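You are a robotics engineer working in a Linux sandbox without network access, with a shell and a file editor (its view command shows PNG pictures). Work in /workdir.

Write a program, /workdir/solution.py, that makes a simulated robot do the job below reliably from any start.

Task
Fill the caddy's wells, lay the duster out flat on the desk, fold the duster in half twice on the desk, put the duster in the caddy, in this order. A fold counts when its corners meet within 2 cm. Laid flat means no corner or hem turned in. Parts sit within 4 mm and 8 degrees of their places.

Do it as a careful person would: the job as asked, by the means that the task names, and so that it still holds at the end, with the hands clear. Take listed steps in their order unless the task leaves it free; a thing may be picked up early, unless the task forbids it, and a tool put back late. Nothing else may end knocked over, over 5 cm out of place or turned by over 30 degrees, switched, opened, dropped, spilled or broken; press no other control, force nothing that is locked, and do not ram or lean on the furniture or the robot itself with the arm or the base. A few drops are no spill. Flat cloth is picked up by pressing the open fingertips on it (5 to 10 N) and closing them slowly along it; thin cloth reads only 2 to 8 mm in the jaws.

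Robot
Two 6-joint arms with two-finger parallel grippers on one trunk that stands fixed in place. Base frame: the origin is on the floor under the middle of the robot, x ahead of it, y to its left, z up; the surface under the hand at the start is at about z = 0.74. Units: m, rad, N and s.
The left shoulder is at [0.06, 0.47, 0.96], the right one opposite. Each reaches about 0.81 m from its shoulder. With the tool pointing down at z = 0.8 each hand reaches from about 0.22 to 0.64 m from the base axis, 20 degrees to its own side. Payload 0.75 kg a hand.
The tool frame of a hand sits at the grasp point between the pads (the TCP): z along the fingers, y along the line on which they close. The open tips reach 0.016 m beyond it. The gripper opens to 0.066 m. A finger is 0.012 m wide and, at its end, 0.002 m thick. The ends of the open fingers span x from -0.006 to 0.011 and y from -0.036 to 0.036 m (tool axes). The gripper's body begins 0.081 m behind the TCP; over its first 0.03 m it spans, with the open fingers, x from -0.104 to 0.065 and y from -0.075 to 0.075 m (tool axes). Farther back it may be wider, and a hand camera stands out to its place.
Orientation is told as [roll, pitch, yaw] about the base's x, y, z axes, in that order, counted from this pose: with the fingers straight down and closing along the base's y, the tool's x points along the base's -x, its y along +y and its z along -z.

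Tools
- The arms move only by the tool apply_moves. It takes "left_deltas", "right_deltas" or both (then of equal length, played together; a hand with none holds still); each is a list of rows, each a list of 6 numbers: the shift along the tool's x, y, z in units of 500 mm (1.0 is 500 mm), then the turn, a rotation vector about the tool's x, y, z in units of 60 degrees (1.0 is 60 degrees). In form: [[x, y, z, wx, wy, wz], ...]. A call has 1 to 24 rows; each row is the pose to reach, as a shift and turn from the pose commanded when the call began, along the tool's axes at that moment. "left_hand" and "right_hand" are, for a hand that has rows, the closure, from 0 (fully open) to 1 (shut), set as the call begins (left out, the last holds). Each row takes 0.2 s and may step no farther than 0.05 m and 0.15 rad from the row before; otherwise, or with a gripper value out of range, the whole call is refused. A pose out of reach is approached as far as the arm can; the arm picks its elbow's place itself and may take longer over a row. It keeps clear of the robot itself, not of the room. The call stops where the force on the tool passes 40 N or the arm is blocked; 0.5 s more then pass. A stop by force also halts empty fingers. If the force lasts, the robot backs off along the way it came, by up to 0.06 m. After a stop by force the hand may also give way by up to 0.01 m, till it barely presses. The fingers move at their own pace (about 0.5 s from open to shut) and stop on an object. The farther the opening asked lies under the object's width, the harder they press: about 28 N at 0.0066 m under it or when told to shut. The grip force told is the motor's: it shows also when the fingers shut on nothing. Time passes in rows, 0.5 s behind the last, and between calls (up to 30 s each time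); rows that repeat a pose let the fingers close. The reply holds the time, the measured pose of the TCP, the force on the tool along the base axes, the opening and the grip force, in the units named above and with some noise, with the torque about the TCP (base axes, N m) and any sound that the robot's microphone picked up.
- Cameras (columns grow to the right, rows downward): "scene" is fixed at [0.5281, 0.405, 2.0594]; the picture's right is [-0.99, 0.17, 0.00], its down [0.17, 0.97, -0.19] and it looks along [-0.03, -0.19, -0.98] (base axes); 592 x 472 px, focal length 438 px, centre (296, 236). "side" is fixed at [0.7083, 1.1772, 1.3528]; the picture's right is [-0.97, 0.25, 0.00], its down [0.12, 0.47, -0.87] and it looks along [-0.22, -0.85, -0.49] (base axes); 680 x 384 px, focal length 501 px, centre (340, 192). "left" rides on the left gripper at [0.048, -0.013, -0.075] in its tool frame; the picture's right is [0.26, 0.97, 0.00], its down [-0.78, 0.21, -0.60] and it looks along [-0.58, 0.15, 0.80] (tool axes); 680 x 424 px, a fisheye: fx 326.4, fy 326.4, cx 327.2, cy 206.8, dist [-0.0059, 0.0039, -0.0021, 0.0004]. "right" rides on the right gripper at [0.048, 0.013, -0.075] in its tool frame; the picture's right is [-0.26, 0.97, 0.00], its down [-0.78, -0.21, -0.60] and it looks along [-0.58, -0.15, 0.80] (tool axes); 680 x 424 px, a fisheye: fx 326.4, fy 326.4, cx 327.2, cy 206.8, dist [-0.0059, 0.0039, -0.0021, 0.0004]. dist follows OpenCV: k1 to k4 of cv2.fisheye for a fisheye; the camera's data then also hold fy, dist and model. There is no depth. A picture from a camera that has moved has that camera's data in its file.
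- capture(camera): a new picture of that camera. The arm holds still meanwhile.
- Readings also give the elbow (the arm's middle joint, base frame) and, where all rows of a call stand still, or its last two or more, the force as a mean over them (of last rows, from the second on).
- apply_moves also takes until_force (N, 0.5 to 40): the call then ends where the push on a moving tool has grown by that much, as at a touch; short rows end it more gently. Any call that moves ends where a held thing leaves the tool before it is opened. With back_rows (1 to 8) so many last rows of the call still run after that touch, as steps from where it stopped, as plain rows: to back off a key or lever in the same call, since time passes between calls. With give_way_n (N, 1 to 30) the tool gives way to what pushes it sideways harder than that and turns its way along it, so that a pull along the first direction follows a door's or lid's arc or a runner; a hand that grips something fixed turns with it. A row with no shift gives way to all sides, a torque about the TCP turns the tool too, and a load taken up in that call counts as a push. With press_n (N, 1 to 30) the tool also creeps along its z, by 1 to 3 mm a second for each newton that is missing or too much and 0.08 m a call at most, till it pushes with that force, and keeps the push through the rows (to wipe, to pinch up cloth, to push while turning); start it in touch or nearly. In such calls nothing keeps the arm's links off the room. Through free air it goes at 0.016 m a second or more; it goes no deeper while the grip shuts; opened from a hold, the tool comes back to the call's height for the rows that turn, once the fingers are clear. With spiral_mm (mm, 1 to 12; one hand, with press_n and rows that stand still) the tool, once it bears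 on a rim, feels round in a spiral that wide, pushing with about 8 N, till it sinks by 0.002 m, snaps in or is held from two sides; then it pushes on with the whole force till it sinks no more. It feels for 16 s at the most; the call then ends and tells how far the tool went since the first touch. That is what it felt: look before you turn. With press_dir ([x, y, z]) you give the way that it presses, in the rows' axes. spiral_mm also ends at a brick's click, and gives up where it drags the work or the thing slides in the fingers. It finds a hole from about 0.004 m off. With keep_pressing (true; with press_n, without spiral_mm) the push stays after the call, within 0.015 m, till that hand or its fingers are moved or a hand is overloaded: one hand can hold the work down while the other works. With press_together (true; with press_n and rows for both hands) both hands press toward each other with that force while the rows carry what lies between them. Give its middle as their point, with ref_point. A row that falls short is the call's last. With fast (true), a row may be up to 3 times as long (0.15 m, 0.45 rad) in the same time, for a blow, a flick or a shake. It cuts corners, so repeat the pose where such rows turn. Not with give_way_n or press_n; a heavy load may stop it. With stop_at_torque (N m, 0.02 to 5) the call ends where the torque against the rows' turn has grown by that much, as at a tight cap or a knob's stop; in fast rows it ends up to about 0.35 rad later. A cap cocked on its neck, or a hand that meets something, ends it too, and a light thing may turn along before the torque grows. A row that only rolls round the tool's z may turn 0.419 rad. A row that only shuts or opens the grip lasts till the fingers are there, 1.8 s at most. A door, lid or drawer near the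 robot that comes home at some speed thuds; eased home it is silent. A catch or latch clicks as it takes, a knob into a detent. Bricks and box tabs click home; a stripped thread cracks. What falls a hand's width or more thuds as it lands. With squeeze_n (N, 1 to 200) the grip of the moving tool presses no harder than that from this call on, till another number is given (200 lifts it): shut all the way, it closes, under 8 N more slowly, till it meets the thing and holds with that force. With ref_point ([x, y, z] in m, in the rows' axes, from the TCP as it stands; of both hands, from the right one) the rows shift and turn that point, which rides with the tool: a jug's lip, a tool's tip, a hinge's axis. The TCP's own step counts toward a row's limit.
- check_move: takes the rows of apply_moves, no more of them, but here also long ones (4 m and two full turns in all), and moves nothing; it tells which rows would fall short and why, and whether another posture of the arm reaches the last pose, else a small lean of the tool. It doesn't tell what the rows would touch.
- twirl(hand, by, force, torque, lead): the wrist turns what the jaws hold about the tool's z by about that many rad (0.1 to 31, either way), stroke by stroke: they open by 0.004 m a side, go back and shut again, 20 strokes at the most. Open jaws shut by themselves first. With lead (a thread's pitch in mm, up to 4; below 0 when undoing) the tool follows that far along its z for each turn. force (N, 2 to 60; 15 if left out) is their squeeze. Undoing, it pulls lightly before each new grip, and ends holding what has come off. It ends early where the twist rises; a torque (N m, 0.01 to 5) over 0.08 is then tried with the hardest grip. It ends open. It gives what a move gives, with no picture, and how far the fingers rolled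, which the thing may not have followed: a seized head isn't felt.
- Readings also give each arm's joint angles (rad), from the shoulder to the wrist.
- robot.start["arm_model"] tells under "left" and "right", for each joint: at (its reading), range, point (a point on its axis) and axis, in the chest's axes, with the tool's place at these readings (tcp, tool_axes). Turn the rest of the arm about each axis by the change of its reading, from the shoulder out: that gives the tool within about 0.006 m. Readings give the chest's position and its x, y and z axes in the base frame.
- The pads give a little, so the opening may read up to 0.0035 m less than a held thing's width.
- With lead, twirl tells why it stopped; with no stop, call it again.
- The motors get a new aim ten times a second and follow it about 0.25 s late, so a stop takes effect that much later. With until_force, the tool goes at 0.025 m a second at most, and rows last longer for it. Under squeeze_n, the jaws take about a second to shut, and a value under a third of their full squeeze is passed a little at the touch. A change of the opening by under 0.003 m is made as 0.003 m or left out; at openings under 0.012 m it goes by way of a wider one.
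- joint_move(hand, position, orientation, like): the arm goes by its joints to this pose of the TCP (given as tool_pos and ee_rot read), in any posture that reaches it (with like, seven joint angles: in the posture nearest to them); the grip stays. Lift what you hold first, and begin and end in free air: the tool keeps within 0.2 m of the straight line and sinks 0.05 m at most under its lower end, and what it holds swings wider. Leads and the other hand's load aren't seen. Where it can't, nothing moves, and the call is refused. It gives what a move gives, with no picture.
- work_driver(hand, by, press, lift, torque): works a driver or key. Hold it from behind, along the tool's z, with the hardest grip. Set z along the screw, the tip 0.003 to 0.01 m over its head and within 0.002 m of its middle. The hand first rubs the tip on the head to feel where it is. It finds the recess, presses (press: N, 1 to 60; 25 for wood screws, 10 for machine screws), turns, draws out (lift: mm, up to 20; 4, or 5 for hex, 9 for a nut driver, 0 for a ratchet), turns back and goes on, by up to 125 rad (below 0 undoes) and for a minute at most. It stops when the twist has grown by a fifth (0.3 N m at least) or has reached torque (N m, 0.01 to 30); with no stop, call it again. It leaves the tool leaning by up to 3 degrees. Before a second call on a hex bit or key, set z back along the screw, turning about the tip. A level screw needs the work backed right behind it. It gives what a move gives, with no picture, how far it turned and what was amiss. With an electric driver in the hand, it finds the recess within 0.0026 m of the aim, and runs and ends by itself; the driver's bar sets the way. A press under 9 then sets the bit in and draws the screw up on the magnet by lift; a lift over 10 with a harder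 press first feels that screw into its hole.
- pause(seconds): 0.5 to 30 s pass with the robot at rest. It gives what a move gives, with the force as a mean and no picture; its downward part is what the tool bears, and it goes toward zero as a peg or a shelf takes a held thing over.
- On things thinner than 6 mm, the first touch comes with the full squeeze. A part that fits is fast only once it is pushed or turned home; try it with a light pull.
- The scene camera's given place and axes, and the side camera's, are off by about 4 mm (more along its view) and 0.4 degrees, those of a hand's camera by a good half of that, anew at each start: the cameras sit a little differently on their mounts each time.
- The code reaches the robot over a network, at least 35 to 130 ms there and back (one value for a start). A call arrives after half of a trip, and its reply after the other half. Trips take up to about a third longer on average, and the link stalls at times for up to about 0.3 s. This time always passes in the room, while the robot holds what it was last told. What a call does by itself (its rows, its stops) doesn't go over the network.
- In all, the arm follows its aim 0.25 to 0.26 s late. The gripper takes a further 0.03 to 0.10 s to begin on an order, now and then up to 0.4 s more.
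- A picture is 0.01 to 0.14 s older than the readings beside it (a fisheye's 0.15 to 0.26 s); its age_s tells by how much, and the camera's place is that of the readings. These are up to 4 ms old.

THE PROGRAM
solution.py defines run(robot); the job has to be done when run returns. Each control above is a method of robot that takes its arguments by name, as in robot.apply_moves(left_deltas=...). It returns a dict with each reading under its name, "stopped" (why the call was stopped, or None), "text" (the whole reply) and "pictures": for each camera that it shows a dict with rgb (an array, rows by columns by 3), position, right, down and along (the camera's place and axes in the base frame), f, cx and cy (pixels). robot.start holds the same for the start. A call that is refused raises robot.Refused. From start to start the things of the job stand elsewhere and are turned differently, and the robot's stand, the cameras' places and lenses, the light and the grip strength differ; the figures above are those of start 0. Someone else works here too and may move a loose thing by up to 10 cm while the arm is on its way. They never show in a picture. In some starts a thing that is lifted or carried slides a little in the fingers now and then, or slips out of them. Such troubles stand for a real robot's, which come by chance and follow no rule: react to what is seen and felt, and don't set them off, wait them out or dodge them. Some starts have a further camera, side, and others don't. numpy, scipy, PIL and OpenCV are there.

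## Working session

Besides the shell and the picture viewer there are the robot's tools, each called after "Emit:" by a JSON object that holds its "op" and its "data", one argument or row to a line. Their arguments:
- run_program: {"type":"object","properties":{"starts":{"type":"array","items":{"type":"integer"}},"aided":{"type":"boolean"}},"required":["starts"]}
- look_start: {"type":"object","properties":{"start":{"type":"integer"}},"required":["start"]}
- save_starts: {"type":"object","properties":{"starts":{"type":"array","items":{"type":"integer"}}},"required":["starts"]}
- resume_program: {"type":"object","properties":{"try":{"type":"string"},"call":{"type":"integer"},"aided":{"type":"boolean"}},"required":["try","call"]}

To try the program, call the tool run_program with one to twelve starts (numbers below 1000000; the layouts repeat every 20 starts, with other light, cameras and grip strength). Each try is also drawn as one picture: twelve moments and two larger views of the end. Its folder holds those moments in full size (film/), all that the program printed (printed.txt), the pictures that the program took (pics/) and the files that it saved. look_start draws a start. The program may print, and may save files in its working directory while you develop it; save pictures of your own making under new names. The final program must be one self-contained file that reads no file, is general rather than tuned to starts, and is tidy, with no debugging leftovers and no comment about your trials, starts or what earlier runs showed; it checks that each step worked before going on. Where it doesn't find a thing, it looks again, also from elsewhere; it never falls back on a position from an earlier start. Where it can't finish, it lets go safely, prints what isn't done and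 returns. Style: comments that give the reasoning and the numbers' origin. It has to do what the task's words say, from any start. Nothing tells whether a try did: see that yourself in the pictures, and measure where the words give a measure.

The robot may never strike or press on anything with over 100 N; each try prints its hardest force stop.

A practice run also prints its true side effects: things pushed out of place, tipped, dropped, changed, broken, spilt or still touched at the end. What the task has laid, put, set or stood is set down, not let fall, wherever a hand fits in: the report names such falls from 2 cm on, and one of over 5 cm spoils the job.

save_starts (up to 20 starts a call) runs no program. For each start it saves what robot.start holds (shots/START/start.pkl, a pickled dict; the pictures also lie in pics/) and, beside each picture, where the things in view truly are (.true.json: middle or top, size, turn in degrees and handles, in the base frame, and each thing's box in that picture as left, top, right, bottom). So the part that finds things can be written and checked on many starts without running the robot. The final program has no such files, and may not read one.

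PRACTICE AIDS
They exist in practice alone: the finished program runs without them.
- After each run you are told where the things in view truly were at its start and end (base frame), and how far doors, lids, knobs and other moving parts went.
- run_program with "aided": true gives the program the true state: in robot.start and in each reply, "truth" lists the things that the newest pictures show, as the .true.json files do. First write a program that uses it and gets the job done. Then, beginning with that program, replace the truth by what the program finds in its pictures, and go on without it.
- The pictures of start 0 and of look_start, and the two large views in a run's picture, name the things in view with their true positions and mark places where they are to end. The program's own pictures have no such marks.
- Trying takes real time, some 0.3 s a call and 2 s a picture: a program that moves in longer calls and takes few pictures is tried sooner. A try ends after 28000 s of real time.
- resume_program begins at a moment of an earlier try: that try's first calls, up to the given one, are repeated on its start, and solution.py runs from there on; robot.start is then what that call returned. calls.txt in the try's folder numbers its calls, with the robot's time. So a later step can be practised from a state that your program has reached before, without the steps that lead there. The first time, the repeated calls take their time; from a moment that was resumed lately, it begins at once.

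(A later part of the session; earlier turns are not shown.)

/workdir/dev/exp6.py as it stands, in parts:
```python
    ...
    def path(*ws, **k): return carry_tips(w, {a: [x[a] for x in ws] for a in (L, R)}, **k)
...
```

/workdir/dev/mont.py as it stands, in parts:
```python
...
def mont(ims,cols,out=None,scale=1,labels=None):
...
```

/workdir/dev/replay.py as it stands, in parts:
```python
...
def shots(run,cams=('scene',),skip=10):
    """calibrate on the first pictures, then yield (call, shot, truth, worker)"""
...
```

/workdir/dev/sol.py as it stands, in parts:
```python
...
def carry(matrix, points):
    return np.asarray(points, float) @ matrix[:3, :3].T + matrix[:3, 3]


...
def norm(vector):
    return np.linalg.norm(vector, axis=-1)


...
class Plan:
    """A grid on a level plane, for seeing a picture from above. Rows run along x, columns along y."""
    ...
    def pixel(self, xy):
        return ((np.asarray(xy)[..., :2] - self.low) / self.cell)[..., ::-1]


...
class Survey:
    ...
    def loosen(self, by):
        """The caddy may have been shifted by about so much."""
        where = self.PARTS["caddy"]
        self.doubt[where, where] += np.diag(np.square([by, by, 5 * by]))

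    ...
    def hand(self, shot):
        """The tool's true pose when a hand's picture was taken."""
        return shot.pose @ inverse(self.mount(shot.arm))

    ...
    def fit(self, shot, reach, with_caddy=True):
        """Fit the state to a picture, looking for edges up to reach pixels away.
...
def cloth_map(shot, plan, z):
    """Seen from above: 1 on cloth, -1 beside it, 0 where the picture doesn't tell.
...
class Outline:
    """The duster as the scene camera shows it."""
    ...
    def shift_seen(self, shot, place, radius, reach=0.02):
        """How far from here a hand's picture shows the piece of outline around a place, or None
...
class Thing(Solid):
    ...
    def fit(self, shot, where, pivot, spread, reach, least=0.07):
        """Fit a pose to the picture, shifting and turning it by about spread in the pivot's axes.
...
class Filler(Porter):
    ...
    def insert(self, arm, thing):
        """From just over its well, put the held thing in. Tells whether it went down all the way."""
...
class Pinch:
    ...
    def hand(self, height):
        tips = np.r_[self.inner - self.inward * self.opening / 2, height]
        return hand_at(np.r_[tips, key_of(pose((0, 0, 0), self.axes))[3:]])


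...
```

```bash
cd /workdir && cat src/30_camera.py src/45_outline.py src/50_worker.py
```

```text
# ---------------------------------------------------------------------------------------------
# Pictures
# ---------------------------------------------------------------------------------------------
def sample(image, pixels, border=0.0, nearest=False):
    """The image's values at an array of (column, row)."""
    pixels = np.asarray(pixels, np.float32)
    grid = pixels if pixels.ndim == 3 else pixels.reshape(1, -1, 2)
    values = cv2.remap(image, grid, None, cv2.INTER_NEAREST if nearest else cv2.INTER_LINEAR,
                       borderValue=(border,) * 3)
    return values.reshape(pixels.shape[:-1] + image.shape[2:])


def disc(radius):
    return cv2.getStructuringElement(cv2.MORPH_ELLIPSE, (2 * radius + 1, 2 * radius + 1))


def blobs(mask, least=1):
    """The connected parts of a mask, the largest first."""
    count, labels, stats, _ = cv2.connectedComponentsWithStats(mask.astype(np.uint8))
    order = sorted(range(1, count), key=lambda k: -stats[k, cv2.CC_STAT_AREA])
    return [labels == k for k in order if stats[k, cv2.CC_STAT_AREA] >= least]


class Shot:
    """A picture with its camera. Colours are told relative to the white desk, which takes out
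    the camera's cast and exposure."""

    def __init__(self, data, arm=None):
        self.arm = arm
        self.joints = arm.joints if arm else None
        u, _, vt = np.linalg.svd(np.array([data["right"], data["down"], data["along"]]).T)
        self.given = pose(data["position"], u @ vt)
        self.pose = self.given              # the Survey puts the true pose here
        self.focus = np.array([data["f"], data.get("fy", data["f"])])
        self.centre = np.array([data["cx"], data["cy"]]) - 0.5
        self.bend = data["dist"] if data.get("model") == "fisheye" else None
        rgb = cv2.GaussianBlur(np.asarray(data["rgb"], np.float32), (0, 0), 0.8) + 3
        self.colour = rgb / self.desk_colour(rgb)
        red, green, blue = cv2.split(self.colour)
        self.light = green
        self.white = np.minimum(np.minimum(red, green), blue)
        self.teal_depth = green - red
        self.teal = (green - red) / (green + red)
        self.yellow = (green - blue) / (green + blue)
        self.teal_light = np.where(cv2.erode(self.teal, disc(1)) > 0.12, green, np.nan).astype(np.float32)
        # The robot is near black and without hue, as is the border of a fisheye's picture.
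        most = np.maximum(np.maximum(red, green), blue)
        black = ((most < 0.42) & (most - self.white < 0.02 + 0.16 * most)).astype(np.uint8)
        black = cv2.morphologyEx(black, cv2.MORPH_OPEN, disc(3 if arm else 2))
        self.hidden = self.robot = cv2.dilate(black, disc(3 if arm else 2))

    def hide(self, things):
        """Take no edges from where these things are in the picture."""
        self.hidden = self.robot.copy()
        for thing in things:
            if thing.pose is not None:
                for points, _, inward in thing.outlines(thing.pose, self.pose[:3, 3]):
                    if ((points - self.pose[:3, 3]) @ self.pose[:3, 2]).min() > 0:
                        cv2.fillPoly(self.hidden, [np.int32(self.project(points - 0.002 * inward))], 1)

    def desk_colour(self, rgb):
        """Of all that lies where the desk is, the desk has the brightest weakest channel."""
        rows, columns = np.mgrid[0:rgb.shape[0]:4, 0:rgb.shape[1]:4]
        places = self.on_plane(np.dstack([columns, rows]), DESK_Z)
        there = (np.abs(places[..., 0] - 0.55) < 0.35) & (np.abs(places[..., 1] - 0.05) < 0.6)
        colours = rgb[::4, ::4][there] if there.sum() > 300 else rgb.reshape(-1, 3)
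        weakest = colours.min(axis=1)
        return np.median(colours[weakest > 0.78 * np.percentile(weakest, 96)], axis=0)

    def lens(self, angle):
        square = angle * angle
        k = self.bend
        return 1 + square * (k[0] + square * (k[1] + square * (k[2] + square * k[3])))

    def project(self, points, camera=None):
        camera = self.pose if camera is None else camera
        seen = (points - camera[:3, 3]) @ camera[:3, :3]
        if self.bend is None:
            scale = 1 / np.maximum(seen[..., 2], 1e-3)
        else:
            radius = norm(seen[..., :2]) + 1e-12
            angle = np.arctan2(radius, seen[..., 2])
            scale = angle * self.lens(np.minimum(angle, 1.6)) / radius
        return seen[..., :2] * scale[..., None] * self.focus + self.centre

    def rays(self, pixels):
        flat = (np.asarray(pixels, float) - self.centre) / self.focus
        radius = norm(flat)[..., None] + 1e-12
        if self.bend is None:
            angle = np.arctan(radius)
        else:
            angle = radius / self.lens(radius / self.lens(radius))
        return np.concatenate([flat / radius * np.sin(angle), np.cos(angle)], -1) @ self.pose[:3, :3].T

    def on_plane(self, pixels, z):
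        rays = self.rays(pixels)
        length = (z - self.pose[2, 3]) / np.minimum(rays[..., 2], -1e-3)
        return self.pose[:3, 3] + rays * length[..., None]

    def crossings(self, image, edge, reach, least, camera=None):
        """Look across each point of an edge for the image's steepest rise along its normal.
        Where the image is NaN, nothing counts.

        Gives which points found one, the pixels where, and the normals in the picture.
        """
        points, tangents, normals = edge
        pixels = self.project(points, camera)
        across = unit(self.project(points + 1e-4 * tangents, camera) - pixels)[:, ::-1] * [1, -1]
        across *= np.sign(((self.project(points + 1e-4 * normals, camera) - pixels)
                           * across).sum(1))[:, None]
        steps = np.arange(-reach - 1.5, reach + 1.51, 0.5)
        comb = pixels[:, None] + across[:, None] * steps[None, :, None]
        profile, hidden = sample(image, comb), sample(self.hidden, comb, 1, nearest=True)
        rise = np.where(hidden[:, 4:] | hidden[:, :-4], 0, np.nan_to_num(profile[:, 4:] - profile[:, :-4]))
        best = np.clip(rise.argmax(1), 1, rise.shape[1] - 2)
        before, peak, after = (rise[np.arange(len(best)), best + k] for k in (-1, 0, 1))
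        found = (peak > least) & (before > 0) & (after > 0) & (peak >= np.maximum(before, after))
        offset = steps[best + 2] + 0.25 * (before - after) / np.minimum(before - 2 * peak + after, -1e-9)
        return found, pixels + across * offset[:, None], across

    def shows(self, points, camera=None):
        return sample(self.hidden, self.project(points, camera), 1, nearest=True) == 0


class Plan:
    """A grid on a level plane, for seeing a picture from above. Rows run along x, columns along y."""

    def __init__(self, low, high, cell):
        self.low, self.cell = np.asarray(low, float), cell
        self.xy = np.dstack(np.meshgrid(np.arange(low[0], high[0], cell),
                                        np.arange(low[1], high[1], cell), indexing="ij"))

    def view(self, shot, image, z, border=0.0):
        points = np.dstack([self.xy, np.full(self.xy.shape[:2], z)])
        return sample(image, shot.project(points), border)

    def place(self, column_row):
        return self.low + np.asarray(column_row, float)[..., ::-1] * self.cell

    def pixel(self, xy):
        return ((np.asarray(xy)[..., :2] - self.low) / self.cell)[..., ::-1]


# An edge is three arrays: points, tangents, and normals toward the side where the image is higher.
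def straight_edge(a, b, normal, step, trim=0.0):
    a, b = np.asarray(a, float), np.asarray(b, float)
    count = max(3, int(norm(b - a) / step))
    parts = trim + (1 - 2 * trim) * (np.arange(count)[:, None] + 0.5) / count
    return a + parts * (b - a), np.tile(unit(b - a), (count, 1)), np.tile(normal, (count, 1))


def joined(edges):
    return tuple(np.vstack(part) for part in zip(*edges))


def carried(matrix, edge):
    return carry(matrix, edge[0]), edge[1] @ matrix[:3, :3].T, edge[2] @ matrix[:3, :3].T


def rectangle(centre, size):
    return np.asarray(centre) + np.array([[-1, -1], [1, -1], [1, 1], [-1, 1]]) * size / 2


def rim(centre, size, z, step):
    """The rim of a round (size: one diameter) or square hole, with normals pointing outward."""
    if len(size) == 1:
        angles = np.linspace(0, 2 * np.pi, int(np.pi * size[0] / step), endpoint=False)
        out = np.c_[np.cos(angles), np.sin(angles), 0 * angles]
        return np.r_[centre, z] + out * size[0] / 2, np.cross(UP, out), out
    corners = np.c_[rectangle(centre, size), np.full(4, z)]
    return joined(straight_edge(a, b, np.cross(unit(b - a), UP), step, 0.08)
                  for a, b in zip(corners, np.roll(corners, -1, 0)))


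def box_outline(size, eye, step, least_slant):
    """The outline of a box that stands on z = 0, seen from eye, with normals pointing inward.
    Edges of a face that is seen at less than a slant are left out: it mirrors the desk."""
    half, edges = np.asarray(size) / 2, []
    middle = UP * half[2]
    for k, si, sj in itertools.product(range(3), (-1, 1), (-1, 1)):
        i, j = (k + 1) % 3, (k + 2) % 3
        out = si * np.eye(3)[i] + sj * np.eye(3)[j]
        mid, along = middle + out * half, np.eye(3)[k] * half[k]
        slants = (unit((eye - mid) * np.abs(out)) * out)[[i, j]]
        if slants.min() <= 0 and slants.max() > least_slant:
            edges.append(straight_edge(mid - along, mid + along, -out, step, 0.04))
    return joined(edges)


# ---------------------------------------------------------------------------------------------
# The duster's outline
# ---------------------------------------------------------------------------------------------
DUSTER_SIDE = 0.313                         # measured on the cloth lying flat
LAYER = 0.0045                              # how much each layer adds to a pile of it


def left_of(direction):
    return np.array([-direction[1], direction[0]])


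def cloth_map(shot, plan, z):
    """Seen from above: 1 on cloth, -1 beside it, 0 where the picture doesn't tell.

    Nothing else has patches as yellow as 0.45, though the cloth's ridges may be as pale as 0.33.
    A pixel that is half cloth and half desk has about 0.24.
    """
    core = cv2.dilate((shot.yellow > 0.45).astype(np.uint8), disc(12 if shot.arm else 4))
    cloth = np.clip((shot.yellow * core - 0.24) / 0.1, -1, 1)
    return plan.view(shot, np.where(shot.hidden, 0, cloth).astype(np.float32), z)


class Tip:
    """A place where the outline juts out, as it does at a corner of the cloth."""

    def __init__(self, outline, index):
        self.index, self.xy = index, outline.points[index]
        near, far = (outline.points[(index + np.array([k, -k])) % len(outline.points)] - self.xy
                     for k in (12, 26))     # the outline has a point every 2 mm
        self.inward = unit(unit(near).sum(0))
        self.angle, wide = (np.arccos(unit(arms[0]) @ unit(arms[1])) for arms in (near, far))
        around = outline.inside & (norm(outline.plan.xy - self.xy) < 0.05)
        shade = outline.light[around]
        # A free corner is square, near its tip and farther in, and no pleat shades it.
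        self.flaw = (abs(self.angle - np.pi / 2) + abs(wide - np.pi / 2)
                     + (3 * shade.std() / shade.mean() if len(shade) > 20 else 1))


class Outline:
    """The duster as the scene camera shows it."""

    def __init__(self, shot, z=DESK_Z + LAYER):
        self.shot, self.z = shot, z
        self.plan = Plan((0.1, -0.75), (1.0, 0.95), 0.002)
        mask = (cloth_map(shot, self.plan, z) > 0).astype(np.uint8)
        mask = cv2.morphologyEx(mask, cv2.MORPH_CLOSE, disc(3))     # over gleams on its ridges
        patches = blobs(mask, 0.005 / self.plan.cell ** 2)
        self.found = bool(patches)
        if not patches:
            return
        mask = patches[0].astype(np.uint8)
        border = max(cv2.findContours(mask, cv2.RETR_EXTERNAL, cv2.CHAIN_APPROX_NONE)[0], key=len)
        self.inside = cv2.erode(mask, disc(3)) > 0
        self.light = self.plan.view(shot, shot.light, z)
        self.middle, self.area = self.plan.xy[mask > 0].mean(0), mask.sum() * self.plan.cell ** 2
        points = self.plan.place(border[:, 0])
        points = sum(np.roll(points, k, 0) for k in (-1, 0, 1)) / 3
        if cv2.contourArea(points.astype(np.float32), True) < 0:
            points = points[::-1]           # anticlockwise: the cloth lies to the left
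        points = np.vstack([points, points[:1]])
        way = np.r_[0, np.cumsum(norm(np.diff(points, axis=0)))]
        self.points = np.c_[tuple(np.interp(np.arange(0, way[-1], 0.002), way, c) for c in points.T)]
        back, ahead = (unit(np.roll(self.points, k, 0) - self.points) for k in (10, -10))
        bend = np.pi - np.arctan2(ahead[:, 0] * back[:, 1] - ahead[:, 1] * back[:, 0],
                                  (ahead * back).sum(1)) % (2 * np.pi)
        most = np.max([np.roll(bend, k) for k in range(-10, 11)], axis=0)
        peaks = np.flatnonzero((bend == most) & (bend > 0.8))
        self.tips = [Tip(self, k) for k in peaks[np.diff(peaks, prepend=-99) > 10]]

    def bulge(self, a, b):
        """How far the outline from one tip on to another swerves outward and inward."""
        count = (b.index - a.index) % len(self.points)
        across = (np.roll(self.points, -a.index, 0)[:count + 1] - a.xy) @ left_of(unit(b.xy - a.xy))
        return -across.min(), across.max()

    def quadrangle(self):
        """The corners (anticlockwise) of four lines fitted to the outline, and for each how far
        the cloth falls short of it."""
        corners = cv2.boxPoints(cv2.minAreaRect(self.points.astype(np.float32)))
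        corners = corners[np.argsort([heading(corner - self.middle) for corner in corners])]
        for _ in range(2):
            lines = []
            for a, b in zip(corners, np.roll(corners, -1, 0)):
                along = (self.points - a) @ (b - a) / norm(b - a) ** 2
                across = (self.points - a) @ left_of(unit(b - a))
                side = self.points[(np.abs(along - 0.5) < 0.4) & (np.abs(across) < 0.035)]
                if len(side) < 15:
                    return None, None
                fit = cv2.fitLine(side.astype(np.float32), cv2.DIST_HUBER, 0.002, 0.01, 0.01).ravel()
                lines.append(np.r_[left_of(fit), left_of(fit) @ fit[2:]])
            corners = np.array([np.linalg.lstsq(pair[:, :2], pair[:, 2], rcond=None)[0]
                                for pair in np.stack([np.roll(lines, 1, 0), lines], 1)])
        return corners, norm(self.points[:, None] - corners).min(0)

    def shift_seen(self, shot, place, radius, reach=0.02):
        """How far from here a hand's picture shows the piece of outline around a place, or None
        if it shows nothing like it."""
        cells, spare = int(radius / 0.001), int(reach / 0.001)
        plan = Plan(place - (cells + spare) * 0.001, place + (cells + spare + 0.5) * 0.001, 0.001)
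        inner = np.s_[spare:-spare, spare:-spare]
        pattern = cloth_map(self.shot, plan, self.z)[inner] * disc(cells)
        seen = cloth_map(shot, plan, self.z)
        told = cv2.matchTemplate(np.abs(seen), np.abs(pattern), cv2.TM_CCORR)
        match = cv2.matchTemplate(seen, pattern, cv2.TM_CCORR) / np.maximum(told, 0.25 * pattern.size)
        shifts = plan.xy[cells:-cells, cells:-cells] - place
        # Along a straight hem all shifts fit alike; the least is taken.
        best = np.unravel_index((match - 60 * norm(shifts) ** 2).argmax(), match.shape)
        return shifts[best] if match[best] > 0.72 else None


# ---------------------------------------------------------------------------------------------
# Getting about and looking
# ---------------------------------------------------------------------------------------------
CLEAR_Z = 0.93                              # empty fingers pass over the tallest thing (0.86) here


class Worker:
    def __init__(self, robot):
        self.body = Body(robot)
        self.survey = Survey(self.body)
        self.left, self.right = self.body.arms
        self.things = the_things()
        self.cloth = None                   # the duster's outline, as last seen

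    def well(self, thing):
        """The pose that a thing has in its well."""
        return on_desk(self.survey.caddy) @ pose([*WELLS[thing.name][0], CADDY_FLOOR])

    def others(self, but=None):
        """The things whose places are known; those in wells go with the caddy."""
        for thing in self.things:
            if thing.in_well and thing is not but:
                thing.pose = self.well(thing)
        return [thing for thing in self.things if thing is not but and thing.pose is not None]

    def obstacles(self, but=None):
        return self.others(but) + [STAND, Solid(on_desk(self.survey.caddy), CADDY_SIZE)]

    def rise(self, arm, z=CLEAR_Z):
        target = arm.over(arm.pose, z)
        if arm.pose[2, 3] < z - 0.015 and target is not None:
            self.body.go({arm: target}, step=0.04)

    def travel(self, arm, target):
        """Take an empty hand to a pose, over everything on the desk."""
        over = arm.over(target, CLEAR_Z)
        self.rise(arm)
        self.body.swing(arm, target if over is None else over)
        self.body.go({arm: target}, rest=1)

    def park(self, *arms):
        """Fold the arms over the stand, where they hide nothing from the scene camera."""
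        for arm in arms:
            home = pose([0.13, 0.23 * arm.side, 1.08], tool_axes(-2.2 * arm.side))
            if gap(arm.pose, home)[0] > 0.05:
                self.rise(arm, 1.0)
                self.body.swing(arm, home)

    def gaze(self, arm, eye, target, yaw):
        """The tool pose that has its camera at eye and shows target just above the fingers."""
        axes = tool_axes(yaw)
        free_view = axes @ unit(np.array([-0.3, 0.08 * arm.side, 0.95]))
        sight = unit(np.asarray(target) - eye)
        axes = turn(unit(np.cross(free_view, sight)) * np.arccos(free_view @ sight)) @ axes
        return pose(eye - axes @ self.survey.mounts[arm][:3, 3], axes)

    def look(self, arm, target, back, height, yaw, reach=12, with_caddy=False):
        """Take a picture of a point with a hand's camera, from so far back toward the shoulder
        (more, if the arm needs it) and so high over it. Yaw counts from the arm's own heading."""
        out = heading(np.asarray(target) - arm.shoulder)
        for more in np.arange(0, 0.7, 0.02):
            eye = target + np.r_[-(back + more) * toward(out), height]
            view = self.gaze(arm, eye, target, out + yaw)
            if arm.reaches(view):
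                break
        self.travel(arm, view)
        shot = self.survey.shoot(arm)
        shot.hide(self.others())
        shot.fitted = self.survey.fit(shot, reach, with_caddy)
        return shot

    def see_caddy(self, arm, doubt):
        """Take a hand's picture and fit the caddy to it, which may be off by about doubt."""
        shot = self.survey.shoot(arm)
        shot.hide(self.others())
        self.survey.loosen(doubt)
        shot.fitted = any(self.survey.fit(shot, reach) for reach in (12, 30))
        return shot

    def overview(self):
        """With the arms out of the way, see where the caddy and the duster are now."""
        self.park(self.left, self.right)
        shot = self.survey.shoot()
        shot.hide([thing for thing in self.others() if thing.in_well])
        self.survey.loosen(0.003)
        if not self.survey.fit(shot, 6):
            self.find_caddy()
        shot.hide([])
        self.cloth = Outline(shot)
        return shot

    def find_caddy(self):
        """Find the caddy anew, with nothing taken for granted about its place."""
        self.park(self.left, self.right)
        for _ in range(3):
            if self.survey.find_caddy(self.survey.shoot()):
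                return
        raise Trouble("the caddy isn't to be seen")

    def calibrate(self):
        """Show the caddy and the desk's edges to each hand from postures that differ in all joints."""
        self.park(self.left, self.right)
        self.survey.find_desk(self.survey.shoot())
        self.find_caddy()
        views = {self.right: ((0.12, 0.36, 0.0), (0.05, 0.3, 1.0), (0.28, 0.27, -0.2), (0.05, 0.3, -1.0)),
                 self.left: ((0.25, 0.38, 0.0), (0.3, 0.27, -0.5), (0.2, 0.3, 0.7))}
        for arm, looks in views.items():
            fitted = 0
            for back, height, yaw in looks:
                middle = np.r_[self.survey.caddy[:2], DESK_Z + CADDY_SIZE[2]]
                fitted += self.look(arm, middle, back, height, yaw, 20 if fitted else 45, True).fitted
            if fitted < 2:
                raise Trouble(f"the {arm.name} hand's camera doesn't make out the caddy")
            if arm is self.left:            # its own part of the desk, too
                corner = carry(on_desk(self.survey.desk), DESK_CORNERS[3] + [0.15, -0.15, 0])
                self.look(arm, np.maximum(corner, [0.4, 0.45, 0]), 0.0, 0.36, 1.4, 20)
            self.park(arm)
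```

```bash
cd /workdir && cat dev/exp10.py dev/logger.py dev/replay.py dev/build.py; ls runs | tail -20; ls runs/013_start77 runs/013_start77/pics | head -80
```

```text
import hashlib
def variant_of(table, salt=0):
    return table[int(hashlib.md5(np.asarray(LOG.start['pictures']['scene']['rgb']).tobytes() + bytes([salt])).hexdigest(), 16) % len(table)]
def mm(*vs): return ' '.join('(%s)' % ','.join('%d' % round(x * 1000) for x in v) for v in vs)
def K(): return np.array(LOG.T['duster']['own_corners'])
class Tr:
    notes = []
    def note(self, *a): self.notes.append(' '.join(map(str, a)))
    def tell(self, *a): say(*a, *self.notes); self.notes.clear()
    def pressed(self, ps):
        if any(abs(p.arm.force[2] - 11) > 3 for p in ps): self.note('fz', [round(p.arm.force[2]) for p in ps])
    def take(self, *ps):
        ok = super().take(*ps)
        self.note('%s' % ('' if ok else 'MISS'), *['%s%d/w%.1f%s' % (p.arm.name[0], np.degrees(np.arccos(-p.axes[2, 2])), p.arm.width * 1000, '' if getattr(p, 'shift', None) is not None else '/noshift') for p in ps]); return ok
    def give_up(self, arms): self.note('GIVEUP', [round(a.width * 1000, 1) for a in arms]); super().give_up(arms)
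    def drag_corner(self, tried): self.note('[drag'); super().drag_corner(tried)
    def lift_and_lay(self, ps, span): self.note('[lift'); super().lift_and_lay(ps, span)
    def lies_flat(self): self.note('%.2f]' % LOG.T['duster']['lies_open']); return super().lies_flat()
    def saw(self, pinch, goal, shift): self.note('sh', None if shift is None else mm(shift))
    def laid(self):
        for c in ('left', 'right', 'scene', 'side'):
            if c in LOG.start['pictures']: LOG.capture(camera=c)
    def sides(self):
        c = self.rectangle_seen(); return None if c is None else mm(norm(c - np.roll(c, -1, 0)))
class F(Tr, Folder): pass
def cloth_job(w):
    w.spread(); w.tell('flat', w.sides(), 'at', mm(w.rectangle_seen()[0]))
    k = K(); I = [norm(k[:, :2] - c).argmin() for c in w.rectangle_seen()]
    if not w.fold(w.plan_first_fold(), 1): return w.tell('fold1 failed')
    w.see_duster(2); k = K()[I]; w.tell('fold1', mm(k[1] - k[0], k[2] - k[3]), w.sides())
    if not w.fold(w.plan_second_fold(), 2): return w.tell('fold2 failed')
    w.see_duster(4); k = K()[I]; w.tell('fold2', mm(*(k[[1, 2, 3]] - k[0])), w.sides())
    ok = w.stow(w.plan_stow(w.rectangle_seen()))
    w.overview(); k = K()[I]; w.tell('stow', ok, mm(*(k[[1, 2, 3]] - k[0])), 'top', LOG.T['duster']['top_z'])
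def run(robot):
    w = F(robot); w.calibrate(); w.at = variant_of([0.5, 0.35]); print('at', w.at)
    cloth_job(w)
import pickle, time, traceback
np.set_printoptions(precision=3, suppress=True, linewidth=200)
class Logged:
    def __init__(s, r):
        s.r = r; s.start = dict(r.start)
        if 'left_tool_pos' not in s.start: s.start = dict(r.pause(seconds=0.5))
        if 'left' not in s.start.get('pictures', {}):
            caps = [r.capture(camera=c) for c in ('left', 'right', 'scene')]
            s.start['pictures'] = {k: v for c in caps for k, v in c['pictures'].items()}; s.start['pictures']['side'] = None
            s.start['truth'] = [t for c in caps for t in c.get('truth', [])]
        r = type('R', (), dict(start=s.start, Refused=r.Refused)); s.Refused = r.Refused; s.log = [('start', None, r.start)]; s.T = {}; s.t = 0
        s.see(r.start); s.start_truth = dict(s.T)
    def see(s, o):
        s.t = o.get('t', s.t)
        for t in o.get('truth', []): s.T[t['name'] + ('_top' if 'top' in t else '')] = t
    def __getattr__(s, n):
        def f(**k):
            try: o = getattr(s.r, n)(**k)
            except s.r.Refused as e:
                s.log.append((n, k, {'refused': str(e)})); print('  [call %d refused: %s]' % (len(s.log) - 1, e)); raise
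            s.log.append((n, k, o)); s.see(o)
            if o.get('stopped') and 'held thing' not in o['stopped']: print('  [call %d stopped: %s]' % (len(s.log) - 1, o['stopped'][8:70]))
            return o
        return f
def logged(fn):
    def run(robot):
        global LOG
        LOG = Logged(robot); t0 = time.time()
        try: fn(LOG)
        except Exception: print(''.join(traceback.format_exc().splitlines(True)[-1:]), [(f.name, f.lineno) for f in traceback.extract_tb(__import__('sys').exc_info()[2])][1:])
        finally:
            pickle.dump(LOG.log, open('log.pkl', 'wb')); pass
    return run
def say(*a): print('%3d %5.0fs' % (len(LOG.log) - 1, LOG.t), *a)
import sys,pickle; sys.path.insert(0,'/workdir/dev')
import numpy as np, sol
np.set_printoptions(precision=3, suppress=True, linewidth=200)
class Replay:
    def __init__(s,run):
        s.log=pickle.load(open(f'/workdir/runs/{run}/log.pkl','rb')); s.start=s.log[0][2]; s.i=0; s.Refused=Exception
    def __getattr__(s,n):
        def f(**k):
            s.i+=1
            while s.log[s.i][0]!=n and n=='capture': s.i+=1
            if s.log[s.i][0]!=n: s.i-=1; return next(o for m,_,o in s.log[s.i::-1] if 'left_tool_pos' in o)
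            return s.log[s.i][2]
        return f
def truths(o): return {t['name']+('_top' if 'top' in t else ''):t for t in o.get('truth',[])}
def shots(run,cams=('scene',),skip=10):
    """calibrate on the first pictures, then yield (call, shot, truth, worker)"""
    r=Replay(run); w=sol.Worker(r); s=w.survey; n=0; T={}; seen={}
    for i,(name,k,o) in enumerate(r.log):
        T=dict(T,**truths(o))
        if 'left_tool_pos' in o: w.body.note(o)
        if name!='capture' or k['camera']=='side': continue
        n+=1; arm={'left':w.left,'right':w.right}.get(k['camera'])
        if n>skip and k['camera'] not in cams: continue
        shot=sol.Shot(o['pictures'][k['camera']],arm); s.reset('play',0,[.0008]*3+[.004]*3); shot.pose=s.camera(shot,s.state)
        if n==1: s.find_desk(shot)
        elif n==2: s.find_caddy(shot)
        elif n<=skip: seen[arm]=s.fit(shot,20 if seen.get(arm) else 45,n<10) or seen.get(arm)
        else: yield i,shot,T,w
import sys,glob
src=''.join(open(f).read() for f in sorted(glob.glob('/workdir/src/*.py')))
open('/workdir/dev/sol.py','w').write(src.rstrip()+'\n')
if len(sys.argv)>1:
    src+='\n'+open('/workdir/dev/logger.py').read()+''.join('\n'+open(f).read() for f in sys.argv[1:])+'\nrun=logged(run)\n'
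open('/workdir/solution.py','w').write(src.rstrip()+'\n')
compile(src,'solution.py','exec')
011_start0
011_start3
011_start5
011_start8
012_start15
012_start16
012_start18
012_start22
012_start32
012_start37
012_start44
012_start5
013_start60
013_start66
013_start69
013_start71
013_start77
013_start80
013_start86
013_start91
runs/013_start77:
calls.txt
film
film.png
log.pkl
pics
printed.txt
solution.py

runs/013_start77/pics:
000_left.json
000_left.png
000_right.json
000_right.png
000_scene.json
000_scene.png
000_side.json
000_side.png
003_scene.json
003_scene.png
004_scene.json
004_scene.png
007_right.json
007_right.png
011_right.json
011_right.png
014_right.json
014_right.png
018_right.json
018_right.png
023_left.json
023_left.png
026_left.json
026_left.png
030_left.json
030_left.png
033_left.json
033_left.png
036_scene.json
036_scene.png
040_left.json
040_left.png
052_scene.json
052_scene.png
056_right.json
056_right.png
060_left.json
060_left.png
078_scene.json
078_scene.png
083_right.json
083_right.png
086_left.json
086_left.png
093_scene.json
093_scene.png
097_right.json
097_right.png
101_left.json
101_left.png
119_scene.json
119_scene.png
123_right.json
123_right.png
```

```bash
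cd /workdir && for s in 60 66 69 71 77 80 86 91; do echo == $s; cat runs/013_start$s/printed.txt | cut -c1-900; done; cat dev/mont.py
```

```text
== 60
at 0.35
 77   106s flat (312,315,315,298) at (226,-3) 0.28] [drag  l5/w8.4 0.52] [drag  l5/w3.4 0.71] [lift  r5/w3.8 l12/w4.2 0.97]
 81   112s fold1 failed MISS r23/w46.0/noshift l5/w46.0/noshift
== 66
at 0.5
<run_path>.Trouble: the duster doesn't lie flat
 [('run', 2110), ('cloth_job', 2100), ('spread', 1938)]
== 69
at 0.5
<run_path>.Trouble: the duster doesn't lie flat
 [('run', 2110), ('cloth_job', 2100), ('spread', 1938)]
== 71
at 0.35
187   259s flat (312,316,315,309) at (293,-27) 0.23] [drag MISS l5/w46.1/noshift 0.23] [drag  l5/w4.0 0.57] [drag  l5/w8.3 0.81] [lift MISS r5/w46.1 l18/w45.7 0.81] [lift  r5/w7.6 l18/w2.9 0.91] [lift MISS r23/w46.4/noshift l6/w45.7/noshift 0.91] [lift MISS r15/w46.4 l6/w45.7 0.91] [lift MISS r23/w46.4/noshift l6/w45.7/noshift 0.91] [lift MISS r15/w46.4 l6/w45.7 0.91] [lift MISS r23/w46.4/noshift l6/w45.7/noshift 0.91] [lift MISS r15/w46.4 l6/w45.7 0.91] [lift MISS r23/w46.4/noshift l6/w45.7/noshift 0.91] [lift  r18/w4.0 l6/w4.0 0.99]
191   264s fold1 failed MISS r37/w45.7/noshift l8/w45.4/noshift
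== 77
at 0.5
 99   135s flat (317,315,313,309) at (287,-23) 0.28] [drag  l5/w6.4 0.52] [lift  r5/w6.0 l5/w4.0 0.89] [lift MISS r12/w45.6 l10/w45.8 0.89] [lift  r12/w4.0 l10/w3.2 0.99]
103   140s fold1 failed MISS r40/w45.8/noshift l10/w45.6/noshift
== 80
at 0.5
<run_path>.Trouble: the duster doesn't lie flat
 [('run', 2110), ('cloth_job', 2100), ('spread', 1938)]
== 86
at 0.5
<run_path>.Trouble: the duster doesn't lie flat
 [('run', 2110), ('cloth_job', 2100), ('spread', 1938)]
== 91
at 0.5
121   171s flat (308,314,302,302) at (282,-22) 0.23] [drag  l5/w3.9 0.55] [drag  l5/w6.5 0.80] [lift  r5/w5.8 l18/w3.9 0.77] [lift  r15/w4.1 l5/w3.9 0.96] [lift  r5/w3.2 l5/w8.3 0.98]
125   176s fold1 failed MISS r34/w45.7/noshift l5/w46.1/noshift
import sys,cv2,numpy as np
def mont(ims,cols,out=None,scale=1,labels=None):
    h=max(i.shape[0] for i in ims); w=max(i.shape[1] for i in ims)
    rows=(len(ims)+cols-1)//cols
    M=np.zeros((rows*h,cols*w,3),np.uint8)
    for k,i in enumerate(ims):
        i=i.copy()
        if labels: cv2.putText(i,str(labels[k]),(5,20),0,0.6,(0,0,255),2)
        r,c=divmod(k,cols); M[r*h:r*h+i.shape[0],c*w:c*w+i.shape[1]]=i
    if scale!=1: M=cv2.resize(M,None,fx=scale,fy=scale,interpolation=cv2.INTER_AREA if scale<1 else cv2.INTER_CUBIC)
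    if out: cv2.imwrite(out,M)
    return M
if __name__=='__main__':
    out=sys.argv[1]; cols=int(sys.argv[2]); sc=float(sys.argv[3]); fs=sys.argv[4:]
    mont([cv2.imread(f) for f in fs],cols,out,sc,labels=[f.split('/')[-1][:-4] for f in fs])
```

```bash
cd /workdir && cat src/40_survey.py src/35_solids.py
```

```text
# ---------------------------------------------------------------------------------------------
# The survey: where the desk and the caddy are, and how the joints and the cameras are off.
# The caddy's measures were taken from close pictures; its y axis points to the row of wells.
# ---------------------------------------------------------------------------------------------
DESK_SIZE = np.array([0.70, 1.20])
CADDY_SIZE = np.array([0.25, 0.276, 0.04])
TRAY_MIDDLE, TRAY_SIZE = np.array([0.0, -0.034]), np.array([0.243, 0.202])
CADDY_FLOOR, RIM_Z = 0.005, DESK_Z + CADDY_SIZE[2]
WELLS = {"polish bottle": ((-0.0953, 0.104), (0.0403,)), "pot brush": ((-0.0268, 0.104), (0.0523,)),
         "pumice block": ((0.0407, 0.104), (0.029, 0.049)),
         "dry sponge": ((0.1002, 0.104), (0.033, 0.058))}
STAND_FRONT, STAND_TOP = 0.19, 0.92         # the slab that the arms are bolted to
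CADDY_RIMS = joined([rim(middle, size, CADDY_SIZE[2], 0.004) for middle, size in WELLS.values()]
                    + [rim(TRAY_MIDDLE, TRAY_SIZE, CADDY_SIZE[2], 0.008)])
DESK_CORNERS = np.c_[rectangle((0, 0), DESK_SIZE), np.zeros(4)]
DESK_RIM = joined(straight_edge(DESK_CORNERS[a], DESK_CORNERS[b], normal, 0.02, 0.03)
                  for a, b, normal in ((0, 3, (1, 0, 0)), (3, 2, (0, -1, 0))))


class Survey:
    """A Kalman filter over edges seen in all cameras.

    The readings are off by a few degrees, but nearly all of that is a fixed offset in each joint.
    What is left (play in the gears: about 0.8 mm and 0.25 degrees) is fitted anew for each picture.
    """
    PARTS = {"left": slice(0, 12), "right": slice(12, 24), "scene": slice(24, 30),
             "caddy": slice(30, 33), "desk": slice(33, 36), "play": slice(36, 42)}

    def __init__(self, body):
        self.body = body
        hand = [0.04, 0.04, 0.04, 0.06, 0.06, 0.06, 0.0025, 0.0025, 0.004] + [0.004] * 3
        spread = np.r_[hand, hand, 0.004, 0.004, 0.008, [0.007] * 3,
                       0.02, 0.02, 0.1, 0.02, 0.02, 0.01, np.ones(6)]
        self.state, self.doubt = np.zeros(42), np.diag(spread ** 2)
        self.mounts = {arm: inverse(arm.read) @ Shot(body.robot.start["pictures"][arm.name]).given
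                       for arm in body.arms}
        for arm in body.arms:
            # The task says that the fingertips lie only some millimetres from where they are read.
            joints = arm.solve(pose([0.42, 0.2 * arm.side, 0.85], tool_axes(0)))
            slope = np.zeros((3, 42))
            for k, step in enumerate(np.eye(6) * 1e-4):
                moved = arm.forward(joints + step) - arm.forward(joints)
                slope[:, self.PARTS[arm.name].start + k] = moved[:3, 3] / 1e-4
            self.doubt = np.linalg.inv(np.linalg.inv(self.doubt) + slope.T @ slope / 0.005 ** 2)

    @property
    def caddy(self):
        return self.state[self.PARTS["caddy"]].copy()

    @property
    def desk(self):
        return self.state[self.PARTS["desk"]].copy()

    def reset(self, part, value, spread):
        where = self.PARTS[part]
        self.state[where] = value
        self.doubt[where, :] = self.doubt[:, where] = 0
        self.doubt[where, where] = np.diag(np.square(spread))

    def loosen(self, by):
        """The caddy may have been shifted by about so much."""
        where = self.PARTS["caddy"]
        self.doubt[where, where] += np.diag(np.square([by, by, 5 * by]))

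    def camera(self, shot, state):
        if shot.arm is None:
            return shot.given @ nudge(state[self.PARTS["scene"]])
        mine = state[self.PARTS[shot.arm.name]]
        return (shot.arm.correction(shot.joints, mine[:6]) @ shot.given @ nudge(mine[6:])
                @ nudge(state[self.PARTS["play"]]))

    def hand(self, shot):
        """The tool's true pose when a hand's picture was taken."""
        return shot.pose @ inverse(self.mount(shot.arm))

    def mount(self, arm):
        """The true pose of a hand's camera in the tool's frame."""
        return self.mounts[arm] @ nudge(self.state[self.PARTS[arm.name]][6:])

    def shoot(self, arm=None):
        name = arm.name if arm else "scene"
        shot = Shot(self.body.robot.capture(camera=name)["pictures"][name], arm)
        self.reset("play", 0, [0.0008] * 3 + [0.004] * 3)
        shot.pose = self.camera(shot, self.state)
        return shot

    def sightings(self, shot, state, reach, with_caddy):
        """Edge points found in a picture: (part, points in its frame, pixels, normals), and the
        share of the caddy's edges in view that was found."""
        camera, found, tally = self.camera(shot, state), [], np.zeros(2)
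        caddy, desk = on_desk(state[self.PARTS["caddy"]]), on_desk(state[self.PARTS["desk"]])
        searches = [("desk", desk, DESK_RIM, shot.white, 0.1, reach)]
        if with_caddy:
            outline = box_outline(CADDY_SIZE, carry(inverse(caddy), camera[:3, 3]), 0.007,
                                  0.3 if shot.arm else 0)
            # A ratio of colours finds the outline from afar; a difference isn't biased by blur.
            image, least = (shot.teal, 0.035) if reach > 3 else (shot.teal_depth, 0.02)
            searches.append(("caddy", caddy, outline, image, least, reach))
            # The rims lie about 10 mm from other edges; a wider search would mistake them.
            apart = 0.01 * shot.focus[0] / (camera[2, 3] - RIM_Z)
            if reach <= max(apart, 6):
                searches.append(("caddy", caddy, CADDY_RIMS, shot.teal_light, 0.03, min(reach, apart)))
        for part, frame, edge, image, least, span in searches:
            world = carried(frame, edge)
            good, pixels, across = shot.crossings(image, world, span, least, camera)
            if part == "desk":              # the stand can hide the desk's edge and pass for it
                rise = (STAND_TOP - DESK_Z) / max(camera[2, 3] - DESK_Z, STAND_TOP - DESK_Z)
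                good &= world[0][:, 0] + rise * (camera[0, 3] - world[0][:, 0]) > STAND_FRONT + 0.02
                good &= sample(shot.white, pixels + 3 * across) > 0.6
            else:
                good &= sample(shot.teal, pixels + 3 * across) > 0.12 if edge is outline else True
                tally += [good.sum(), shot.shows(world[0], camera).sum()] if edge is outline or shot.arm else 0
            found.append((part, edge[0][good], pixels[good], across[good]))
        return found, tally[0] / max(tally[1], 12)

    def misfit(self, shot, state, found):
        camera = self.camera(shot, state)
        return np.concatenate([
            ((shot.project(carry(on_desk(state[self.PARTS[part]]), points), camera) - pixels)
             * across).sum(1) for part, points, pixels, across in found])

    def fit(self, shot, reach, with_caddy=True):
        """Fit the state to a picture, looking for edges up to reach pixels away.

        Tells whether it fitted; if not, the state is left as it was.
        """
        names = [shot.arm.name, "play"] if shot.arm else ["scene"]
        free = np.r_[tuple(self.PARTS[name] for name in names + ["caddy", "desk"])]
        known, state = np.linalg.inv(self.doubt), self.state.copy()
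        spans = [span for span in (45, 30, 20, 12, 6, 4, 3, 2) if span <= reach]
        for span in spans[:1] + spans:
            found, share = self.sightings(shot, state, span, with_caddy)
            misfit = self.misfit(shot, state, found)
            if len(misfit) < 12:
                return False
            slope = np.zeros((len(misfit), len(state)))
            for k in free:
                moved = state.copy()
                moved[k] += 1e-5
                slope[:, k] = (self.misfit(shot, moved, found) - misfit) / 1e-5
            step = np.zeros(len(state))
            for _ in range(4):
                # Strays count little. Neighbours share their errors, so each counts as 1.5 px off.
                weight = 1 / (1 + ((misfit + slope @ step) / (span / 4)) ** 2) / 1.5 ** 2
                total = known + slope.T @ (slope * weight[:, None])
                step = -np.linalg.solve(total, slope.T @ (weight * misfit) + known @ (state - self.state))
            state += step
        change = state - self.state
        shot.share = share
        if (with_caddy and share < (0.42 if shot.arm else 0.55)) or change @ known @ change > 60:
            return False
        self.state, self.doubt = state, np.linalg.inv(total)
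        shot.pose = self.camera(shot, state)
        for arm in self.body.arms:
            arm.offsets = state[self.PARTS[arm.name]][:6].copy()
        return True

    def find_desk(self, shot):
        """The desk's edge nearest to the robot and its two ends, as steps in brightness."""
        plan = Plan((0.08, -0.9), (0.9, 1.1), 0.004)
        white = np.minimum(plan.view(shot, shot.white, DESK_Z, np.nan), 0.8)
        x, y = plan.xy[:, 0, 0], plan.xy[0, :, 1]
        rise = np.nan_to_num(white[2:] - white[:-2])[:, np.abs(y - 0.1) < 0.4].mean(1)
        front = x[1 + rise[x[1:-1] < 0.45].argmax()]
        rise = np.nan_to_num(white[:, 2:] - white[:, :-2])[np.abs(x - front - 0.3) < 0.27].mean(0)
        length = int(round(DESK_SIZE[1] / plan.cell))
        right = y[1 + (rise[:-length] - rise[length:]).argmax()]
        self.reset("desk", [front + DESK_SIZE[0] / 2, right + DESK_SIZE[1] / 2, 0], [0.03, 0.03, 0.01])

    def find_caddy(self, shot):
        """The large teal patch; of its four sides, the wells' one has the dark spots."""
        plan = Plan((0.1, -0.85), (1.05, 0.8), 0.003)
        teal = plan.view(shot, shot.teal, DESK_Z + CADDY_SIZE[2] / 2) > 0.14
        teal = cv2.morphologyEx(teal.astype(np.uint8), cv2.MORPH_OPEN, disc(2))
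        patches = blobs(teal, 0.5 * CADDY_SIZE[0] * CADDY_SIZE[1] / plan.cell ** 2)
        if not patches:
            return False
        corners = cv2.boxPoints(cv2.minAreaRect(plan.xy[patches[0]].astype(np.float32)))
        spots = np.array([[*middle, CADDY_SIZE[2]] for middle, _ in WELLS.values()])
        light = cv2.GaussianBlur(shot.light, (0, 0), 1.5)
        places = [np.r_[corners.mean(0), heading(corners[1] - corners[0]) + k * np.pi / 2]
                  for k in range(4)]
        best = min(places, key=lambda place: sample(
            light, shot.project(carry(on_desk(place), spots))).sum())
        self.reset("caddy", best, [0.02, 0.02, 0.1])
        return self.fit(shot, 12)


# ---------------------------------------------------------------------------------------------
# Solids, for keeping the hands off what they aren't to touch
# ---------------------------------------------------------------------------------------------
def lattice(low, high, step):
    """Points that fill a box, no farther apart than step."""
    marks = [np.linspace(a, b, int(np.ceil((b - a) / step)) + 1) for a, b in zip(low, high)]
    return np.array(list(itertools.product(*marks)))


# In the tool's frame: the fingers' rail, the block beside it, the camera, and the wrist's motors.
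# The outer measures are the task's; their division was read from pictures of the hand.
HAND_BODY = np.vstack([lattice((-0.033, -0.078, -0.111), (0.033, 0.078, -0.081), 0.018),
                       lattice((-0.108, -0.026, -0.111), (-0.05, 0.026, -0.081), 0.018),
                       lattice((0.035, -0.032, -0.1), (0.066, 0.032, -0.068), 0.016),
                       lattice((-0.035, -0.035, -0.23), (0.035, 0.035, -0.13), 0.035)])
# A finger is a wedge, 12 by 2 mm at its end and about 40 by 42 mm at the rail.
FINGER = np.array([(x, y, TIP_LENGTH - back) for back in np.arange(0, 0.097, 0.008)
                   for x in (-0.006 - 0.1 * back, 0.006 + 0.2 * back) for y in (0, 0.002 + 0.42 * back)])


def hand_points(opening):
    finger = FINGER + [0, opening / 2, 0]
    return np.vstack([HAND_BODY, finger, finger * [1, -1, 1]])


class Solid:
    """A box or a cylinder. Its pose is that of its foot's middle."""

    def __init__(self, where, size, is_round=False):
        self.pose, self.size, self.is_round = where, np.asarray(size, float), is_round

    def distance(self, points):
        out = np.abs(carry(inverse(self.pose), points) - UP * self.size[2] / 2)
        if self.is_round:
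            out = np.stack([norm(out[..., :2]), 0 * out[..., 0], out[..., 2]], -1)
        out = out - self.size / 2
        return norm(np.maximum(out, 0)) + np.minimum(out.max(-1), 0)


def clearance(points, poses, solids):
    """The least distance to any of the solids that points get when carried through these poses."""
    swept = np.vstack([carry(where, points) for where in poses])
    return min([solid.distance(swept).min() for solid in solids], default=1.0)


# The slab that the arms are bolted to, with 5 mm to spare.
STAND = Solid(pose([-0.105, 0, 0.78]), (0.6, 1.4, 0.14))
DESK = Solid(pose([0.6, 0, 0]), (2, 3, DESK_Z))
```

```bash
cd /workdir && ls runs/013_start77/pics/*.png | tail -12; ls runs/013_start60/pics/*.png | tail -6; ls runs/013_start91/pics/*.png | tail -5; ls runs/013_start71/pics/*.png | tail -42 | xargs -n1 basename | tr '\n' ' '
```

```text
runs/013_start77/pics/040_left.png
runs/013_start77/pics/052_scene.png
runs/013_start77/pics/056_right.png
runs/013_start77/pics/060_left.png
runs/013_start77/pics/078_scene.png
runs/013_start77/pics/083_right.png
runs/013_start77/pics/086_left.png
runs/013_start77/pics/093_scene.png
runs/013_start77/pics/097_right.png
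runs/013_start77/pics/101_left.png
runs/013_start77/pics/119_scene.png
runs/013_start77/pics/123_right.png
runs/013_start60/pics/057_left.png
runs/013_start60/pics/068_scene.png
runs/013_start60/pics/073_right.png
runs/013_start60/pics/076_left.png
runs/013_start60/pics/093_scene.png
runs/013_start60/pics/098_right.png
runs/013_start91/pics/123_scene.png
runs/013_start91/pics/127_right.png
runs/013_start91/pics/131_left.png
runs/013_start91/pics/145_scene.png
runs/013_start91/pics/149_right.png
009_right.png 013_right.png 016_right.png 020_right.png 025_left.png 028_left.png 032_left.png 035_left.png 038_scene.png 042_left.png 046_scene.png 050_left.png 065_scene.png 069_left.png 082_scene.png 086_right.png 090_left.png 096_scene.png 100_right.png 104_left.png 124_scene.png 128_right.png 132_scene.png 136_right.png 140_left.png 146_scene.png 150_right.png 154_scene.png 158_right.png 161_left.png 167_scene.png 171_right.png 174_scene.png 178_right.png 181_left.png 187_scene.png 191_right.png 194_scene.png 198_right.png 201_left.png 216_scene.png 220_right.png 
```

```bash
cd /workdir && python3 dev/mont.py a.png 3 0.75 runs/013_start77/pics/{119_scene,123_right,083_right,086_left}.png runs/013_start71/pics/{124_scene,128_right,136_right,140_left,042_left}.png && echo ok
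```

```text
ok
```

View /workdir/a.png

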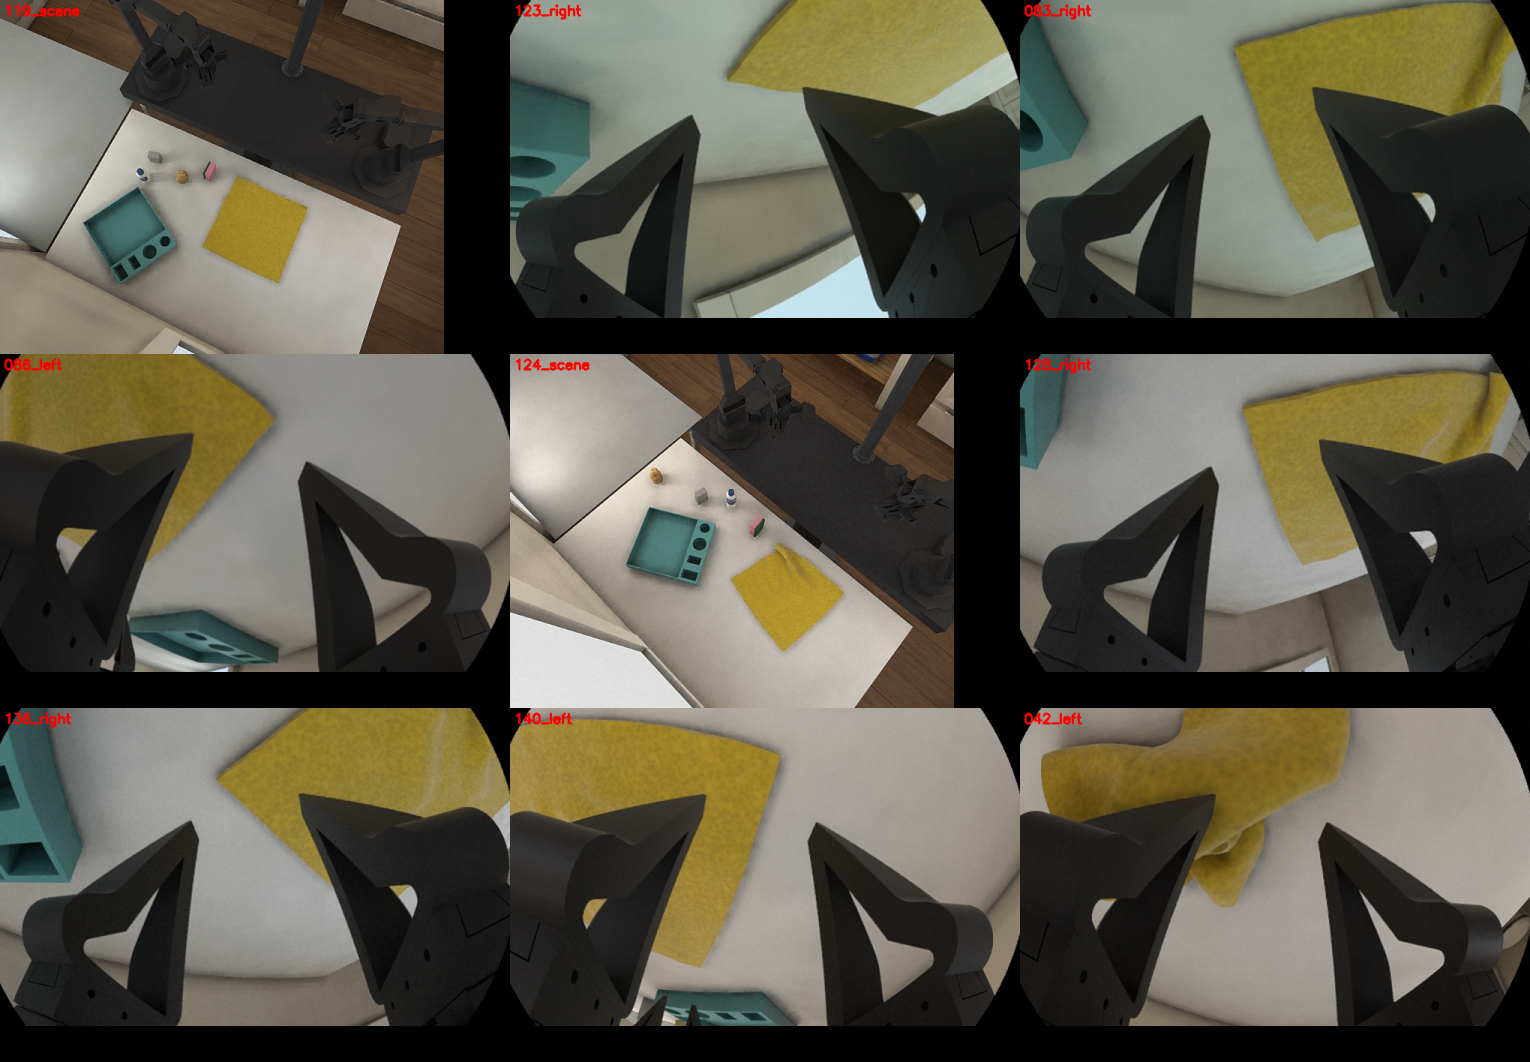

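```bash
cd /workdir && python3 dev/build.py dev/exp10.py && cat > dev/t_shift.py <<'E'
import sys; sys.path.insert(0,'/workdir/dev')
from replay import *
import cv2
from mont import mont
ims=[];lab=[]
for run in sys.argv[1:]:
  run,*calls=run.split(':'); calls=list(map(int,calls))
  for i,shot,T,w in shots(run,('scene','left','right')):
    if shot.arm is None:
        w.survey.loosen(.003); w.survey.fit(shot,6); o=sol.Outline(shot); continue
    if i not in calls: continue
    tip=sol.carry(w.survey.hand(shot),[0,0,0.07+0.016])
    K=np.array(T['duster']['own_corners']); k=K[sol.norm(K[:,:2]-tip[:2]).argmin()]
    place=min(o.tips,key=lambda t:sol.norm(t.xy-tip[:2])).xy
    plan=sol.Plan(place-.08,place+.08,.0005)
    a=sol.cloth_map(o.shot,plan,o.z); b=sol.cloth_map(shot,plan,o.z)
    im=np.dstack([a*0+128,(a+1)*127,(b+1)*127]).astype(np.uint8); cv2.circle(im,tuple(np.int32(plan.pixel(k))),3,(255,255,255),-1)
    ims.append(im); lab.append(f'{run[4:]} {i}'); print(run,i,place,k,o.shift_seen(shot,place,.04))
mont(ims,4,'/workdir/a.png',1,lab)
E
python3 dev/t_shift.py 013_start77:83:86:123 013_start71:128:136:140:42:220 013_start60:98 013_start91:149
```

```text
013_start71 136 [0.587 0.255] [0.583 0.254 0.743] [ 0.003 -0.005]
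```

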